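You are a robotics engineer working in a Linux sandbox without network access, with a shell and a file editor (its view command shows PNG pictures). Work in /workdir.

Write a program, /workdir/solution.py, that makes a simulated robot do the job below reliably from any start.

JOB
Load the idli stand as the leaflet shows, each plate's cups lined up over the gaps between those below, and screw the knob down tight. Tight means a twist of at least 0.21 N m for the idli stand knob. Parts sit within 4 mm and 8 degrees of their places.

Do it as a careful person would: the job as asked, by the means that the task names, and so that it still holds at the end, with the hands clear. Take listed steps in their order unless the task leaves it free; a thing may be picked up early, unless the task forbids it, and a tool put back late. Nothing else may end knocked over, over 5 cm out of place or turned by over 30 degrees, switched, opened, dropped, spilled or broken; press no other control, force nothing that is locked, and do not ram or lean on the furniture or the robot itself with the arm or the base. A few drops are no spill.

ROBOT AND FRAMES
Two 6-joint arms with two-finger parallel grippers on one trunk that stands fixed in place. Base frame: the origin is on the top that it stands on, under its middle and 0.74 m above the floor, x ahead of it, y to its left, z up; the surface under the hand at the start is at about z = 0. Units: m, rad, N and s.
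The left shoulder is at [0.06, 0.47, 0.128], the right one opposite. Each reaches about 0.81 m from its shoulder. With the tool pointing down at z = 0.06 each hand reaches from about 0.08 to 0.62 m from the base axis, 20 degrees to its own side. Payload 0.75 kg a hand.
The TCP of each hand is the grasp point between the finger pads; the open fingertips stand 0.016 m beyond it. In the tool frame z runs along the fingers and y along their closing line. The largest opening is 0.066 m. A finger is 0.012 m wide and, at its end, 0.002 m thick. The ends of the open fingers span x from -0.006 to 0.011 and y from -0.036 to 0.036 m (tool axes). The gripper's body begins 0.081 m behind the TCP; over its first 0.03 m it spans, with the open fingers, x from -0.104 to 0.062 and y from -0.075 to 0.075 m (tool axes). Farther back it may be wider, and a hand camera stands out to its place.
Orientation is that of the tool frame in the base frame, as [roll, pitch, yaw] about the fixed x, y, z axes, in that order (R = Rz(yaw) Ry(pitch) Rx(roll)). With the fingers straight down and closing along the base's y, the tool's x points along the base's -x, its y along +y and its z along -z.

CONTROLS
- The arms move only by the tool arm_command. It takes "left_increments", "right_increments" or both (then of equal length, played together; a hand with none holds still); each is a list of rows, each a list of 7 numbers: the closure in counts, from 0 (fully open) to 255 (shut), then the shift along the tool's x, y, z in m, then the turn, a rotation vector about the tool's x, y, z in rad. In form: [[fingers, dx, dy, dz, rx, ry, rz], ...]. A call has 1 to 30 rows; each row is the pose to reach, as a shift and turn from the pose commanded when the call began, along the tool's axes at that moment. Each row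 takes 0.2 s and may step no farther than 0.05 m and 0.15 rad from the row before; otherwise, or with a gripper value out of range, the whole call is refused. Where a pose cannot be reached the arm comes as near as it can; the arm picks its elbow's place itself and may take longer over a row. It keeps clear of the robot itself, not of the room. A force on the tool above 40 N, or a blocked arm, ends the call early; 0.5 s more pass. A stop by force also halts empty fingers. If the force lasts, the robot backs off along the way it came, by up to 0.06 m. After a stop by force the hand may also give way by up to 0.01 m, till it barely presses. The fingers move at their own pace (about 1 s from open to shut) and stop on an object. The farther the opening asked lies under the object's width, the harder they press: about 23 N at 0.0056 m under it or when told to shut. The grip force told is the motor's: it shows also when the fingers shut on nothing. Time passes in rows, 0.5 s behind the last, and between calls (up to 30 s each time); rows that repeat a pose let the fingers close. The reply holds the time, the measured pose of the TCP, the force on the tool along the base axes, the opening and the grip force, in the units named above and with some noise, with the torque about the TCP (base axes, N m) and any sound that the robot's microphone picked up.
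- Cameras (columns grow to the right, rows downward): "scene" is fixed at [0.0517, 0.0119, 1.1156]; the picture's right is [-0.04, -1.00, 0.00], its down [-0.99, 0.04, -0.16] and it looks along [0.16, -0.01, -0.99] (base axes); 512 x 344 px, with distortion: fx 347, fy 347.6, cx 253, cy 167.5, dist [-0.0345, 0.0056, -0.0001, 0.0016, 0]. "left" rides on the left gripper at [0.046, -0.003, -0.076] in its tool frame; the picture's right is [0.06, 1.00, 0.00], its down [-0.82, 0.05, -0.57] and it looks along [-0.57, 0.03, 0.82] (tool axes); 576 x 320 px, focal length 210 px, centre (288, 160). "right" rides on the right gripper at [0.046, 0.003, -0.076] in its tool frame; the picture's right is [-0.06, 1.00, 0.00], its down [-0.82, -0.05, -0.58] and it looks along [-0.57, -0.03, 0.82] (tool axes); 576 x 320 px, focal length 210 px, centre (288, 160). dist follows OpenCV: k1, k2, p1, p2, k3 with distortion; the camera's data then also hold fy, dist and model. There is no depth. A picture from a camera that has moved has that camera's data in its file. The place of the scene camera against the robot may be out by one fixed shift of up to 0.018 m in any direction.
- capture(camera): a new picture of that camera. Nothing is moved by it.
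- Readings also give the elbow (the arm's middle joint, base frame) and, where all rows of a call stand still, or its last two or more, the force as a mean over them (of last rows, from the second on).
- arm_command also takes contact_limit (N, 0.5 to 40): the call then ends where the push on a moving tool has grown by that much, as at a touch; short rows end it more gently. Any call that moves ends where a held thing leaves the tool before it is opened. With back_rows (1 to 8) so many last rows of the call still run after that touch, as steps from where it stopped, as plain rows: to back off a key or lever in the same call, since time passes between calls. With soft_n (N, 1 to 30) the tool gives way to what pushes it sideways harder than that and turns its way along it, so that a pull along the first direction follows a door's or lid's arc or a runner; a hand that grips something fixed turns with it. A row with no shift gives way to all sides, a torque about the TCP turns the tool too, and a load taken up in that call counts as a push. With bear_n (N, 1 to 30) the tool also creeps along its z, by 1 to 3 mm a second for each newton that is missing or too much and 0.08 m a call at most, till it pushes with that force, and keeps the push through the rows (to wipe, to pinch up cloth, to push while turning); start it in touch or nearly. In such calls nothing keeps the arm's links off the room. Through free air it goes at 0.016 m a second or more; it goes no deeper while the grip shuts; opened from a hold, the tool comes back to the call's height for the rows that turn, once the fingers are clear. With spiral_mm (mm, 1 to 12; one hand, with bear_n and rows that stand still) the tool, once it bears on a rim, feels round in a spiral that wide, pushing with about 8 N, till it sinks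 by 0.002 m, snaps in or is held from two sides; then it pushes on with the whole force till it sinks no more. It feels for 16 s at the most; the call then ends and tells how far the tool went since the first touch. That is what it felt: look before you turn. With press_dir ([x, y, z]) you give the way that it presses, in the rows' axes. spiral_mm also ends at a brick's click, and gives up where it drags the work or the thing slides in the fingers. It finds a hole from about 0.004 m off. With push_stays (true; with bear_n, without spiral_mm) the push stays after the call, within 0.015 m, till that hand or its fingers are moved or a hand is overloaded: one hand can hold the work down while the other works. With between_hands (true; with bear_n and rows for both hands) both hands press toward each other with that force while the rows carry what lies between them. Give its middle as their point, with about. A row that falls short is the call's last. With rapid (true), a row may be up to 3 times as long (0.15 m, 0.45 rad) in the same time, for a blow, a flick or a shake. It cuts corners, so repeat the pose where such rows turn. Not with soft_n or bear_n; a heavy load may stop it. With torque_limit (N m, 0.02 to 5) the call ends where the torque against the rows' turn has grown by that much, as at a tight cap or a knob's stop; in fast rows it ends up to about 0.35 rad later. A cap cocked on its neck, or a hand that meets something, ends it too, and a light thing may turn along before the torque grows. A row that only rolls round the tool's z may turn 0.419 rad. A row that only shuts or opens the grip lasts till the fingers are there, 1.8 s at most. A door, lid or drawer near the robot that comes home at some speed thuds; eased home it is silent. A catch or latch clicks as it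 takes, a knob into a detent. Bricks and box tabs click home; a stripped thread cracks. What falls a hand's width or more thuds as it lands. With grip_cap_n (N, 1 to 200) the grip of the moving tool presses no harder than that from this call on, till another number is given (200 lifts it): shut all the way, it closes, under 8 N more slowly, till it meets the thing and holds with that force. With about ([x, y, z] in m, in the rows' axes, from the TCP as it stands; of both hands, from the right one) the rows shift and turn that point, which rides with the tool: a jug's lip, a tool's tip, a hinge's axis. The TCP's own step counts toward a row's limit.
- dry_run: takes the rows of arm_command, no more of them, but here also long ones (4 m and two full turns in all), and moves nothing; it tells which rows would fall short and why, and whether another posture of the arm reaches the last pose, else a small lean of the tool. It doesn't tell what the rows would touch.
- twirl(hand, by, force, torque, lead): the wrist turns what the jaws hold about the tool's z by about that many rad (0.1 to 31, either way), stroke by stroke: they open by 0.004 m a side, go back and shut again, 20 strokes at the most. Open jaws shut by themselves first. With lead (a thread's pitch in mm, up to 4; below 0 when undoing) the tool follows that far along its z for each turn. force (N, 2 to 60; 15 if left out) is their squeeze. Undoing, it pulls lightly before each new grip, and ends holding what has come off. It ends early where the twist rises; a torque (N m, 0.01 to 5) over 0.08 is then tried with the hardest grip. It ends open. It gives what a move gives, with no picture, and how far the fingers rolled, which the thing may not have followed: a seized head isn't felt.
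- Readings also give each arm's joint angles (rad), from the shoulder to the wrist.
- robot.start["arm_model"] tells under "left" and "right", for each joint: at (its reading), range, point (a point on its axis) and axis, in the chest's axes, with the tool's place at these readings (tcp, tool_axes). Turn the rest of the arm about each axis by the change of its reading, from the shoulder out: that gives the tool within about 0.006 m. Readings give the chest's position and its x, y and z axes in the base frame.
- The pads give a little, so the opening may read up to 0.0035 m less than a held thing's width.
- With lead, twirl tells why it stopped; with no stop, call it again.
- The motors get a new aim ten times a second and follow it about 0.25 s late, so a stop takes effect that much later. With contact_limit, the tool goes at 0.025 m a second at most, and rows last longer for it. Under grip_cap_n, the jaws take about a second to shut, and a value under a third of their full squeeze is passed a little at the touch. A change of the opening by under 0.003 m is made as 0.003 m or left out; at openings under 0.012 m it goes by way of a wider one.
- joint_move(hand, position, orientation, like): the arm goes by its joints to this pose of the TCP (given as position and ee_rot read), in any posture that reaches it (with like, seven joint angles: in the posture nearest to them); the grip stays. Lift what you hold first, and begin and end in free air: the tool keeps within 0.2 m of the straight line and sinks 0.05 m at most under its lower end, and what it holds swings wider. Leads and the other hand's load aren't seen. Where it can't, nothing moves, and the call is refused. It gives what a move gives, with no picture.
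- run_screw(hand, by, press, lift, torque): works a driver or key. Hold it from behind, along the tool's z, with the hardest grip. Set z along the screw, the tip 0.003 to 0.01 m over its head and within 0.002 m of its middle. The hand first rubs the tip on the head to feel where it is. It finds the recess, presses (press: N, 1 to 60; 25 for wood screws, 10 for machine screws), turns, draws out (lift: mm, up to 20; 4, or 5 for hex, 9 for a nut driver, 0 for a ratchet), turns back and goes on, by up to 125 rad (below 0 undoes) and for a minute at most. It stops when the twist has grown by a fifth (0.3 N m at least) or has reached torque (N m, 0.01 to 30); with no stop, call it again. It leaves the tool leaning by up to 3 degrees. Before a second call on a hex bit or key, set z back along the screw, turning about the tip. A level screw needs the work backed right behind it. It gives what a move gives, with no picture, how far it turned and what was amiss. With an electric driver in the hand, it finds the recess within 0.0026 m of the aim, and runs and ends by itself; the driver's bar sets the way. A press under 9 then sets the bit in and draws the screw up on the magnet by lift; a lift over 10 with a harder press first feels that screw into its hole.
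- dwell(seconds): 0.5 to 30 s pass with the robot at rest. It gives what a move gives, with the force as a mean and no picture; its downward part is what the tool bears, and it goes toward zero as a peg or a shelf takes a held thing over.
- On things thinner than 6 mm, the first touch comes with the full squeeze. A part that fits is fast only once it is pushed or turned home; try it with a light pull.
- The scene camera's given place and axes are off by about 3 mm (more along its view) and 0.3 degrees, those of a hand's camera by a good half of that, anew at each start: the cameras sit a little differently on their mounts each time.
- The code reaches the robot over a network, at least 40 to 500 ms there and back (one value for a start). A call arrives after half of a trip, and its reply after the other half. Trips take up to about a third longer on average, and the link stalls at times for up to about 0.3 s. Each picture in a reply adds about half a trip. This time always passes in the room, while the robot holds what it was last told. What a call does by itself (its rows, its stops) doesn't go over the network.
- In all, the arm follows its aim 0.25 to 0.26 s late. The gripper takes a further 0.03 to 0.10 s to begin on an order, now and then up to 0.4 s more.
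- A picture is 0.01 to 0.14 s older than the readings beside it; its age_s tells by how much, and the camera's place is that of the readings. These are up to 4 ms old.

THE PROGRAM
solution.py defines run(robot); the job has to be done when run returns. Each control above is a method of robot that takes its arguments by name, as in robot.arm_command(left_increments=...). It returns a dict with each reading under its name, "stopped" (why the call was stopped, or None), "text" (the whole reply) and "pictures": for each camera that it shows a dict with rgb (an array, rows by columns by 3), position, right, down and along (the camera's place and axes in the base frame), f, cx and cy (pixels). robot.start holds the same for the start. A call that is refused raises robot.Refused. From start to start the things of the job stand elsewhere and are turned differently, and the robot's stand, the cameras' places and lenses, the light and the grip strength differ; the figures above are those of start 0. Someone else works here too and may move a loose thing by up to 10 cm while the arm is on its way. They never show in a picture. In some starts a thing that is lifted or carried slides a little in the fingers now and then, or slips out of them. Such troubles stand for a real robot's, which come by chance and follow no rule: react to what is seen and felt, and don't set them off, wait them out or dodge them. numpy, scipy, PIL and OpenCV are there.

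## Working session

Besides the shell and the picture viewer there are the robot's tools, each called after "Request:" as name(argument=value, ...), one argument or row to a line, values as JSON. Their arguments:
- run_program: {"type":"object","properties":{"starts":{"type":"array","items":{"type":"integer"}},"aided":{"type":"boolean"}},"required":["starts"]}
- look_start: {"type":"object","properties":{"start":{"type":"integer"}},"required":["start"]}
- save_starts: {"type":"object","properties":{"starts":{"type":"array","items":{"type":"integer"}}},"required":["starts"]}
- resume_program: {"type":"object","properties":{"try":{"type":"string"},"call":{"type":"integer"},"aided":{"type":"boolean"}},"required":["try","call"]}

Start 0 reads:
time: 0.0
left_position: [0.3636, 0.208, 0.215]
left_ee_rot: [3.131, -0.009, 3.14]
left_contact_force: [-0.6, -0.4, -0.9]
left_ft_torque: [-0.05, -0.02, 0.02]
left_width: 0.0659
left_finger_force: 0.2
left_joint angles: [0.714, 0.148, 0.0, 1.426, -0.002, 1.581, 0.71]
left_elbow: [0.138, 0.402, 0.416]
right_position: [0.2818, -0.0692, 0.2683]
right_ee_rot: [-3.129, -0.007, -3.14]
right_contact_force: [0.4, 0.3, -1.5]
right_ft_torque: [0.02, -0.04, -0.03]
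right_width: 0.0659
right_finger_force: 0.1
right_joint angles: [1.066, 0.41, 0.0, 0.86, 0.002, 1.885, 1.063]
right_elbow: [0.1439, -0.318, 0.3789]
chest position: [-0.0001, 0.0, 0.1281]
chest axes: [[1.0, -0.0002, 0.0], [0.0002, 1.0, 0.0], [0.0, 0.0, 1.0]]
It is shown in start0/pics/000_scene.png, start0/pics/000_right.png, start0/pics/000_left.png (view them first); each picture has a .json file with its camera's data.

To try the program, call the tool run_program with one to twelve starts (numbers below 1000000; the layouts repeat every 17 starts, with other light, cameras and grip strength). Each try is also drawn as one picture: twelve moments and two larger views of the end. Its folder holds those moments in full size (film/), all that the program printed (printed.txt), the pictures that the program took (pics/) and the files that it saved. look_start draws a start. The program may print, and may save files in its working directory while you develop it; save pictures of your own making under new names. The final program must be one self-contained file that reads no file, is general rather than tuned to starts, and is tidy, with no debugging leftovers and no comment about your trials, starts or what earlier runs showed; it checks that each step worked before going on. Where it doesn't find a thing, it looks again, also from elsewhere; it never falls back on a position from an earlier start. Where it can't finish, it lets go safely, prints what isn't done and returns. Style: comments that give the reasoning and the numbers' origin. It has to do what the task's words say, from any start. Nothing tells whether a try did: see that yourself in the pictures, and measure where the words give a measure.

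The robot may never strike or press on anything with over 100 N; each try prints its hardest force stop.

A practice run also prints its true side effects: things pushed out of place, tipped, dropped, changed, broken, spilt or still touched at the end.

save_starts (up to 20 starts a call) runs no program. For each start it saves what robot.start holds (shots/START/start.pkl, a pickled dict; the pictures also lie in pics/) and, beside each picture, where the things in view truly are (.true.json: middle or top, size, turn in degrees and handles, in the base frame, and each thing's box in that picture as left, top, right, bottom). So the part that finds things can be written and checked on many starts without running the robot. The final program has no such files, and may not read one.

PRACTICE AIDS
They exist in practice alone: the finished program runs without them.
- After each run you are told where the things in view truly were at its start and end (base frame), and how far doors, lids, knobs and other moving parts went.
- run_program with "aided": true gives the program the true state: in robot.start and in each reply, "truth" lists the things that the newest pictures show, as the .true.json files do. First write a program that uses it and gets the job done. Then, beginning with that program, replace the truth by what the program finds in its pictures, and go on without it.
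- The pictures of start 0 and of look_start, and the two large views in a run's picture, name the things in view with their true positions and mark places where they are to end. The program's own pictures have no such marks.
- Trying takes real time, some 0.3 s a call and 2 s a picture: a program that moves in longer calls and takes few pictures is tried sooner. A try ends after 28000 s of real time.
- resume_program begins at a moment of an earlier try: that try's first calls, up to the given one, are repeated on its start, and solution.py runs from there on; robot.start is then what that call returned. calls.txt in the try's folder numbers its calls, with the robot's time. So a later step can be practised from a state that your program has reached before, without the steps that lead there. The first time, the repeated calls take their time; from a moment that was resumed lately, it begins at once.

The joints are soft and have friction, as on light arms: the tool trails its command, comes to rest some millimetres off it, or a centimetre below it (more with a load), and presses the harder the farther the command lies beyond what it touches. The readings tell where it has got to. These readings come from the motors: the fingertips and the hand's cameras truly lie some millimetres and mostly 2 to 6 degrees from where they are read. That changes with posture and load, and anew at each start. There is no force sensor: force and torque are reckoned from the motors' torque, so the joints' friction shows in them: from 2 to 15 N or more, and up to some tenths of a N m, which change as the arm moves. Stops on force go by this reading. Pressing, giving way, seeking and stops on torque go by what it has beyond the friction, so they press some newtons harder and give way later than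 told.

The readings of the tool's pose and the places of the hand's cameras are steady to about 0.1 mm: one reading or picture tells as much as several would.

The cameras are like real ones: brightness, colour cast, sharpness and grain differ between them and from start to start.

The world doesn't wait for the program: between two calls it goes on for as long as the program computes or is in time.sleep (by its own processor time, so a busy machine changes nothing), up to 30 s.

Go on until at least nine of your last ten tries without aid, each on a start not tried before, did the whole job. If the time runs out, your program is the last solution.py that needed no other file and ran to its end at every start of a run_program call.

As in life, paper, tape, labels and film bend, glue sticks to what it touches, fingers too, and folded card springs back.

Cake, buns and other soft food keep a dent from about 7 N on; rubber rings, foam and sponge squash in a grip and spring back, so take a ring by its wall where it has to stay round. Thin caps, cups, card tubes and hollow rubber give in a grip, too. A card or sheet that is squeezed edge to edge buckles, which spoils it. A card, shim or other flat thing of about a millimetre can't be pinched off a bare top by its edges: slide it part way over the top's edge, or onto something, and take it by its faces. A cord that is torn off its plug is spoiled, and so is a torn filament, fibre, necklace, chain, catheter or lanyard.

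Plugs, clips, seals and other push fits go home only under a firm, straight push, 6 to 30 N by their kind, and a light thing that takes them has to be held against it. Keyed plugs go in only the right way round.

```bash
cd /workdir; ls -laR . | head -50; nproc; free -g; python3 -V; python3 -c "import cv2, scipy, numpy; print(cv2.__version__, scipy.__version__, numpy.__version__)"; cat start0/pics/*.json
```

```text
.:
total 16
drwxr-xr-x  4 agent agent 4096 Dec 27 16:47 .
drwxr-xr-x 22 root  root  4096 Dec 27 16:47 ..
drwxr-xr-x  2 agent agent 4096 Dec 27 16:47 pics
drwxr-xr-x  3 agent agent 4096 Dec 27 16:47 start0

./pics:
total 8
drwxr-xr-x 2 agent agent 4096 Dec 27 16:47 .
drwxr-xr-x 4 agent agent 4096 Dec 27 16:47 ..

./start0:
total 12
drwxr-xr-x 3 agent agent 4096 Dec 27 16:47 .
drwxr-xr-x 4 agent agent 4096 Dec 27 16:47 ..
drwxr-xr-x 2 agent agent 4096 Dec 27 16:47 pics

./start0/pics:
total 780
drwxr-xr-x 2 agent agent   4096 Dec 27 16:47 .
drwxr-xr-x 3 agent agent   4096 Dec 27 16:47 ..
-rw-r--r-- 1 agent agent    197 Jan  1  1970 000_left.json
-rw-r--r-- 1 agent agent 238062 Jan  1  1970 000_left.png
-rw-r--r-- 1 agent agent    200 Jan  1  1970 000_right.json
-rw-r--r-- 1 agent agent 305157 Jan  1  1970 000_right.png
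-rw-r--r-- 1 agent agent    278 Jan  1  1970 000_scene.json
-rw-r--r-- 1 agent agent 225549 Jan  1  1970 000_scene.png
2
               total        used        free      shared  buff/cache   available
Mem:               3           0           3           0           0           3
Swap:              0           0           0
Python 3.13.15
4.12.0 1.16.1 2.3.5
{"position": [0.3196, 0.2051, 0.2914], "right": [-0.0583, 0.9982, 0.0117], "down": [0.8212, 0.0413, 0.5691], "along": [0.5675, 0.0428, -0.8222], "f": 210.5, "cx": 288.0, "cy": 160.0, "age_s": 0.04}{"position": [0.2364, -0.0646, 0.3459], "right": [0.0587, 0.9982, -0.0107], "down": [0.8202, -0.042, 0.5706], "along": [0.5691, -0.0422, -0.8212], "f": 210.5, "cx": 288.0, "cy": 160.0, "age_s": 0.047}{"position": [0.0517, 0.0119, 1.1156], "right": [-0.0428, -0.9991, 0.0], "down": [-0.9864, 0.0423, -0.1589], "along": [0.1588, -0.0068, -0.9873], "f": 347.0, "cx": 253.0, "cy": 167.5, "fy": 347.6, "dist": [-0.0345, 0.0056, -0.0001, 0.0016, 0], "model": "radial", "age_s": 0.052}
```

View /workdir/start0/pics/000_scene.png

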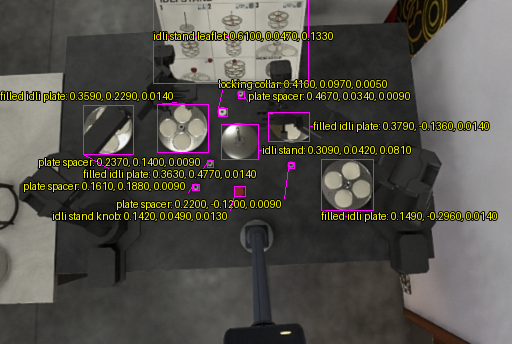

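View /workdir/start0/pics/000_right.png

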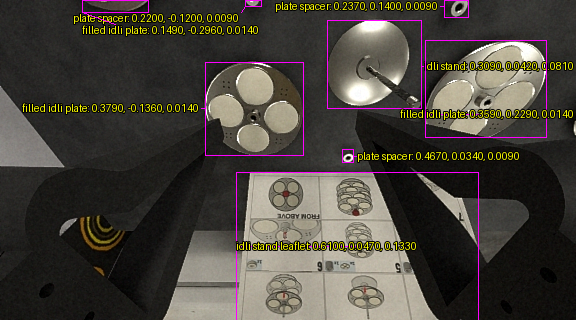

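View /workdir/start0/pics/000_left.png

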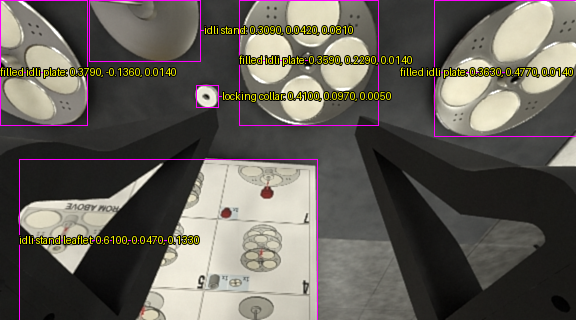

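Request:
save_starts(
  starts=[0,1,2,3,4,5,6,7,8,9,10,11,12,13,14,15,16],
)

```text
shots/0: start.pkl, pics/000_scene.true.json, pics/000_right.true.json, pics/000_left.true.json
shots/1: start.pkl, pics/000_scene.true.json, pics/000_right.true.json, pics/000_left.true.json
shots/2: start.pkl, pics/000_scene.true.json, pics/000_right.true.json, pics/000_left.true.json
shots/3: start.pkl, pics/000_scene.true.json, pics/000_right.true.json, pics/000_left.true.json
shots/4: start.pkl, pics/000_scene.true.json, pics/000_right.true.json, pics/000_left.true.json
shots/5: start.pkl, pics/000_scene.true.json, pics/000_right.true.json, pics/000_left.true.json
shots/6: start.pkl, pics/000_scene.true.json, pics/000_right.true.json, pics/000_left.true.json
shots/7: start.pkl, pics/000_scene.true.json, pics/000_right.true.json, pics/000_left.true.json
shots/8: start.pkl, pics/000_scene.true.json, pics/000_right.true.json, pics/000_left.true.json
shots/9: start.pkl, pics/000_scene.true.json, pics/000_right.true.json, pics/000_left.true.json
shots/10: start.pkl, pics/000_scene.true.json, pics/000_right.true.json, pics/000_left.true.json
shots/11: start.pkl, pics/000_scene.true.json, pics/000_right.true.json, pics/000_left.true.json
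shots/12: start.pkl, pics/000_scene.true.json, pics/000_right.true.json, pics/000_left.true.json
shots/13: start.pkl, pics/000_scene.true.json, pics/000_right.true.json, pics/000_left.true.json
shots/14: start.pkl, pics/000_scene.true.json, pics/000_right.true.json, pics/000_left.true.json
shots/15: start.pkl, pics/000_scene.true.json, pics/000_right.true.json, pics/000_left.true.json
shots/16: start.pkl, pics/000_scene.true.json, pics/000_right.true.json, pics/000_left.true.json
```

Request:
look_start(
  start=1,
)

```text
time: 0.0
left_position: [0.3338, 0.1198, 0.2646]
left_ee_rot: [3.133, -0.007, 3.14]
left_contact_force: [-0.4, 0.9, -1.2]
left_ft_torque: [0.02, 0.0, 0.03]
left_width: 0.066
left_finger_force: 0.2
left_joint angles: [0.908, 0.339, 0.0, 0.986, 0.0, 1.829, 0.904]
left_elbow: [0.156, 0.3471, 0.391]
right_position: [0.3344, -0.1167, 0.255]
right_ee_rot: [-3.131, -0.009, -3.14]
right_contact_force: [-0.8, -0.6, 0.5]
right_ft_torque: [0.03, -0.02, 0.01]
right_width: 0.066
right_finger_force: 0.1
right_joint angles: [0.909, 0.344, 0.0, 1.012, 0.002, 1.801, 0.908]
right_elbow: [0.156, -0.346, 0.391]
chest position: [-0.0002, -0.0001, 0.1279]
chest axes: [[1.0, -0.0002, 0.0], [0.0002, 1.0, 0.0], [0.0, 0.0, 1.0]]
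pictures: runs/002_start1/pics/000_scene.png, runs/002_start1/pics/000_right.png, runs/002_start1/pics/000_left.png
```

```bash
cd /workdir; ls -R shots/0 runs; for c in scene left right; do cat shots/0/pics/000_$c.true.json; echo; done; python3 -c "
import pickle
d=pickle.load(open('shots/0/start.pkl','rb'))
for k,v in d.items():
    if k=='pictures':
        for c,p in v.items(): print(c,{a:(b if a!='rgb' else b.shape) for a,b in p.items()})
    else: print(k,repr(v))
"
```

```text
runs:
002_start1

runs/002_start1:
pics

runs/002_start1/pics:
000_left.json
000_left.png
000_right.json
000_right.png
000_scene.json
000_scene.png

shots/0:
pics
start.pkl

shots/0/pics:
000_left.json
000_left.png
000_left.true.json
000_right.json
000_right.png
000_right.true.json
000_scene.json
000_scene.png
000_scene.true.json
{"time_s": 0.0, "things": [{"name": "idli stand", "centre": [0.309, 0.042, 0.081], "size": [0.12, 0.12, 0.162], "yaw": -92.0, "tilt": 0, "foot_top_z": [0.0, 0.162], "box": [221, 124, 258, 159]}, {"name": "plate spacer", "centre": [0.467, 0.034, 0.009], "size": [0.019, 0.019, 0.017], "yaw": 110.0, "tilt": 0, "foot_top_z": [0.0, 0.017], "box": [238, 91, 244, 98]}, {"name": "filled idli plate", "centre": [0.359, 0.229, 0.014], "size": [0.166, 0.166, 0.027], "yaw": -92.0, "tilt": 0, "foot_top_z": [0.0, 0.027], "box": [157, 104, 208, 152]}, {"name": "plate spacer", "centre": [0.161, 0.188, 0.009], "size": [0.019, 0.019, 0.017], "yaw": 74.0, "tilt": 0, "foot_top_z": [0.0, 0.017], "box": [192, 184, 199, 190]}, {"name": "filled idli plate", "centre": [0.379, -0.136, 0.014], "size": [0.166, 0.166, 0.027], "yaw": -8.0, "tilt": 0, "foot_top_z": [0.0, 0.027], "box": [268, 112, 309, 141]}, {"name": "plate spacer", "centre": [0.237, 0.14, 0.009], "size": [0.019, 0.019, 0.017],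 "yaw": 112.0, "tilt": 0, "foot_top_z": [0.0, 0.017], "box": [207, 160, 213, 167]}, {"name": "filled idli plate", "centre": [0.363, 0.477, 0.014], "size": [0.166, 0.166, 0.027], "yaw": -77.0, "tilt": 0, "foot_top_z": [0.0, 0.027], "box": [83, 105, 133, 154]}, {"name": "plate spacer", "centre": [0.22, -0.12, 0.009], "size": [0.019, 0.019, 0.017], "yaw": -22.0, "tilt": 0, "foot_top_z": [0.0, 0.017], "box": [288, 162, 294, 168]}, {"name": "filled idli plate", "centre": [0.149, -0.296, 0.014], "size": [0.166, 0.166, 0.027], "yaw": 160.0, "tilt": 0, "foot_top_z": [0.0, 0.027], "box": [321, 159, 373, 210]}, {"name": "locking collar", "centre": [0.41, 0.097, 0.005], "size": [0.028, 0.028, 0.009], "yaw": 117.0, "tilt": 0, "foot_top_z": [0.0, 0.009], "box": [218, 108, 227, 116]}, {"name": "idli stand knob", "centre": [0.142, 0.049, 0.013], "size": [0.033, 0.033, 0.026], "yaw": -66.0, "tilt": 0, "foot_top_z": [0.0, 0.026], "box": [234, 186, 245, 196]}, {"name": "idli stand leaflet", "centre": [0.61, 0.047, 0.133], "size": [0.42, 0.193, 0.265], "yaw": -91.0, "tilt": 0, "foot_top_z": [0.0, 0.265], "box": [153, -11, 308, 83]}]}
{"time_s": 0.0, "things": [{"name": "idli stand", "centre": [0.309, 0.042, 0.081], "size": [0.12, 0.12, 0.162], "yaw": -92.0, "tilt": 0, "foot_top_z": [0.0, 0.162], "box": [89, 0, 200, 61]}, {"name": "plate spacer", "centre": [0.467, 0.034, 0.009], "size": [0.019, 0.019, 0.017], "yaw": 110.0, "tilt": 0, "foot_top_z": [0.0, 0.017]}, {"name": "filled idli plate", "centre": [0.359, 0.229, 0.014], "size": [0.166, 0.166, 0.027], "yaw": -92.0, "tilt": 0, "foot_top_z": [0.0, 0.027], "box": [239, 0, 378, 125]}, {"name": "plate spacer", "centre": [0.161, 0.188, 0.009], "size": [0.019, 0.019, 0.017], "yaw": 74.0, "tilt": 0, "foot_top_z": [0.0, 0.017]}, {"name": "filled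 idli plate", "centre": [0.379, -0.136, 0.014], "size": [0.166, 0.166, 0.027], "yaw": -8.0, "tilt": 0, "foot_top_z": [0.0, 0.027], "box": [0, 0, 87, 125]}, {"name": "plate spacer", "centre": [0.237, 0.14, 0.009], "size": [0.019, 0.019, 0.017], "yaw": 112.0, "tilt": 0, "foot_top_z": [0.0, 0.017]}, {"name": "filled idli plate", "centre": [0.363, 0.477, 0.014], "size": [0.166, 0.166, 0.027], "yaw": -77.0, "tilt": 0, "foot_top_z": [0.0, 0.027], "box": [434, 0, 576, 136]}, {"name": "plate spacer", "centre": [0.22, -0.12, 0.009], "size": [0.019, 0.019, 0.017], "yaw": -22.0, "tilt": 0, "foot_top_z": [0.0, 0.017]}, {"name": "filled idli plate", "centre": [0.149, -0.296, 0.014], "size": [0.166, 0.166, 0.027], "yaw": 160.0, "tilt": 0, "foot_top_z": [0.0, 0.027]}, {"name": "locking collar", "centre": [0.41, 0.097, 0.005], "size": [0.028, 0.028, 0.009], "yaw": 117.0, "tilt": 0, "foot_top_z": [0.0, 0.009], "box": [196, 85, 218, 107]}, {"name": "idli stand knob", "centre": [0.142, 0.049, 0.013], "size": [0.033, 0.033, 0.026], "yaw": -66.0, "tilt": 0, "foot_top_z": [0.0, 0.026]}, {"name": "idli stand leaflet", "centre": [0.61, 0.047, 0.133], "size": [0.42, 0.193, 0.265], "yaw": -91.0, "tilt": 0, "foot_top_z": [0.0, 0.265], "box": [19, 159, 317, 320]}]}
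{"time_s": 0.0, "things": [{"name": "idli stand", "centre": [0.309, 0.042, 0.081], "size": [0.12, 0.12, 0.162], "yaw": -92.0, "tilt": 0, "foot_top_z": [0.0, 0.162], "box": [327, 20, 421, 108]}, {"name": "plate spacer", "centre": [0.467, 0.034, 0.009], "size": [0.019, 0.019, 0.017], "yaw": 110.0, "tilt": 0, "foot_top_z": [0.0, 0.017], "box": [342, 149, 353, 162]}, {"name": "filled idli plate", "centre": [0.359, 0.229, 0.014], "size": [0.166, 0.166, 0.027], "yaw": -92.0, "tilt": 0, "foot_top_z": [0.0, 0.027], "box": [425, 40, 546, 137]}, {"name": "plate spacer", "centre": [0.161, 0.188, 0.009], "size": [0.019, 0.019, 0.017], "yaw": 74.0, "tilt": 0, "foot_top_z": [0.0, 0.017]}, {"name": "filled idli plate", "centre": [0.379, -0.136, 0.014], "size": [0.166, 0.166, 0.027], "yaw": -8.0, "tilt": 0, "foot_top_z": [0.0, 0.027], "box": [205, 62, 303, 155]}, {"name": "plate spacer", "centre": [0.237, 0.14, 0.009], "size": [0.019, 0.019, 0.017], "yaw": 112.0, "tilt": 0, "foot_top_z": [0.0, 0.017], "box": [444, 0, 468, 17]}, {"name": "filled idli plate", "centre": [0.363, 0.477, 0.014], "size": [0.166, 0.166, 0.027], "yaw": -77.0, "tilt": 0, "foot_top_z": [0.0, 0.027]}, {"name": "plate spacer", "centre": [0.22, -0.12, 0.009], "size": [0.019, 0.019, 0.017], "yaw": -22.0, "tilt": 0, "foot_top_z": [0.0, 0.017], "box": [245, 0, 261, 6]}, {"name": "filled idli plate", "centre": [0.149, -0.296, 0.014], "size": [0.166, 0.166, 0.027], "yaw": 160.0, "tilt": 0, "foot_top_z": [0.0, 0.027], "box": [82, 0, 148, 12]}, {"name": "locking collar", "centre": [0.41, 0.097, 0.005], "size": [0.028, 0.028, 0.009], "yaw": 117.0, "tilt": 0, "foot_top_z": [0.0, 0.009]}, {"name": "idli stand knob", "centre": [0.142, 0.049, 0.013], "size": [0.033, 0.033, 0.026], "yaw": -66.0, "tilt": 0, "foot_top_z": [0.0, 0.026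]}, {"name": "idli stand leaflet", "centre": [0.61, 0.047, 0.133], "size": [0.42, 0.193, 0.265], "yaw": -91.0, "tilt": 0, "foot_top_z": [0.0, 0.265], "box": [236, 172, 478, 320]}]}
stopped None
text 'time: 0.0\nleft_position: [0.3636, 0.208, 0.215]\nleft_ee_rot: [3.131, -0.009, 3.14]\nleft_contact_force: [-0.6, -0.4, -0.9]\nleft_ft_torque: [-0.05, -0.02, 0.02]\nleft_width: 0.0659\nleft_finger_force: 0.2\nleft_joint angles: [0.714, 0.148, 0.0, 1.426, -0.002, 1.581, 0.71]\nleft_elbow: [0.138, 0.402, 0.416]\nright_position: [0.2818, -0.0692, 0.2683]\nright_ee_rot: [-3.129, -0.007, -3.14]\nright_contact_force: [0.4, 0.3, -1.5]\nright_ft_torque: [0.02, -0.04, -0.03]\nright_width: 0.0659\nright_finger_force: 0.1\nright_joint angles: [1.066, 0.41, 0.0, 0.86, 0.002, 1.885, 1.063]\nright_elbow: [0.1439, -0.318, 0.3789]\nchest position: [-0.0001, 0.0, 0.1281]\nchest axes: [[1.0, -0.0002, 0.0], [0.0002, 1.0, 0.0], [0.0, 0.0, 1.0]]'
time 0.0
left_position [0.3636, 0.208, 0.215]
left_ee_rot [3.131, -0.009, 3.14]
left_contact_force [-0.6, -0.4, -0.9]
left_ft_torque [-0.05, -0.02, 0.02]
left_width 0.0659
left_finger_force 0.2
left_joint angles [0.714, 0.148, 0.0, 1.426, -0.002, 1.581, 0.71]
left_elbow [0.138, 0.402, 0.416]
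right_position [0.2818, -0.0692, 0.2683]
right_ee_rot [-3.129, -0.007, -3.14]
right_contact_force [0.4, 0.3, -1.5]
right_ft_torque [0.02, -0.04, -0.03]
right_width 0.0659
right_finger_force 0.1
right_joint angles [1.066, 0.41, 0.0, 0.86, 0.002, 1.885, 1.063]
right_elbow [0.1439, -0.318, 0.3789]
chest position [-0.0001, 0.0, 0.1281]
chest axes [[1.0, -0.0002, 0.0], [0.0002, 1.0, 0.0], [0.0, 0.0, 1.0]]
scene {'position': array([0.0517, 0.0119, 1.1156]), 'right': array([-0.0428, -0.9991,  0.    ]), 'down': array([-0.9864,  0.0423, -0.1589]), 'along': array([ 0.1588, -0.0068, -0.9873]), 'f': 347.0, 'cx': 253.0, 'cy': 167.5, 'fy': 347.6, 'dist': array([-0.0345,  0.0056, -0.0001,  0.0016,  0.    ]), 'model': 'radial', 'age_s': 0.052, 'rgb': (344, 512, 3)}
right {'position': array([ 0.2364, -0.0646,  0.3459]), 'right': array([ 0.0587,  0.9982, -0.0107]), 'down': array([ 0.8202, -0.042 ,  0.5706]), 'along': array([ 0.5691, -0.0422, -0.8212]), 'f': 210.5, 'cx': 288.0, 'cy': 160.0, 'age_s': 0.047, 'rgb': (320, 576, 3)}
left {'position': array([0.3196, 0.2051, 0.2914]), 'right': array([-0.0583,  0.9982,  0.0117]), 'down': array([0.8212, 0.0413, 0.5691]), 'along': array([ 0.5675,  0.0428, -0.8222]), 'f': 210.5, 'cx': 288.0, 'cy': 160.0, 'age_s': 0.04, 'rgb': (320, 576, 3)}
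arm_model {'left': {'at': [0.71297, 0.14923, 0.0, 1.42541, -0.00105, 1.58074, 0.71105], 'range': [[-3.05433, 3.05433], [-1.81514, 1.22173], [0.0, 0.0], [0.03491, 3.10669], [-3.05433, 3.05433], [-1.8326, 2.19911], [-3.05433, 3.05433]], 'point': [[0.06, 0.47, -0.048], [0.06, 0.47, 0.0], [0.06, 0.47, 0.0], [0.1383, 0.4023, 0.2878], [0.2896, 0.2715, 0.2871], [0.3652, 0.2061, 0.2867], [0.3642, 0.2071, 0.182]], 'axis': [[0.0, 0.0, -1.0], [0.6541, 0.7564, 0.0], [0.0, 0.0, 0.0], [0.6541, 0.7564, 0.0], [-0.7564, 0.6541, 0.0038], [0.6541, 0.7564, 0.0011], [0.0097, -0.0098, 0.9999]], 'slides': [False, False, False, False, False, False, False], 'tcp': [0.3633, 0.208, 0.087], 'tool_axes': [[-1.0, 0.0012, 0.0089], [0.0013, 1.0, 0.0098], [-0.0089, 0.0098, -0.9999]]}, 'right': {'at': [1.06552, 0.41033, 0.0, 0.8601, 0.00105, 1.8853, 1.0636], 'range': [[-3.05433, 3.05433], [-1.81514, 1.22173], [0.0, 0.0], [0.03491, 3.10669], [-3.05433, 3.05433], [-1.8326, 2.19911], [-3.05433, 3.05433]], 'point': [[0.06, -0.47, -0.048], [0.06, -0.47, 0.0], [0.06, -0.47, 0.0], [0.1444, -0.3175, 0.2514], [0.2368, -0.1503, 0.3106], [0.2831, -0.0667, 0.3401], [0.2823, -0.068, 0.2354]], 'axis': [[0.0, 0.0, 1.0], [-0.8751, 0.484, 0.0], [0.0, 0.0, 0.0], [-0.8751, 0.484, 0.0], [0.4624, 0.8359, 0.2959], [-0.8752, 0.4838, 0.0009], [-0.0076, -0.0119, -0.9999]], 'slides': [False, False, False, False, False, False, False], 'tcp': [0.2816, -0.0691, 0.1404], 'tool_axes': [[-1.0, -0.0015, 0.0069], [-0.0015, 0.9999, -0.0119], [-0.0068, -0.0119, -0.9999]]}}
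```

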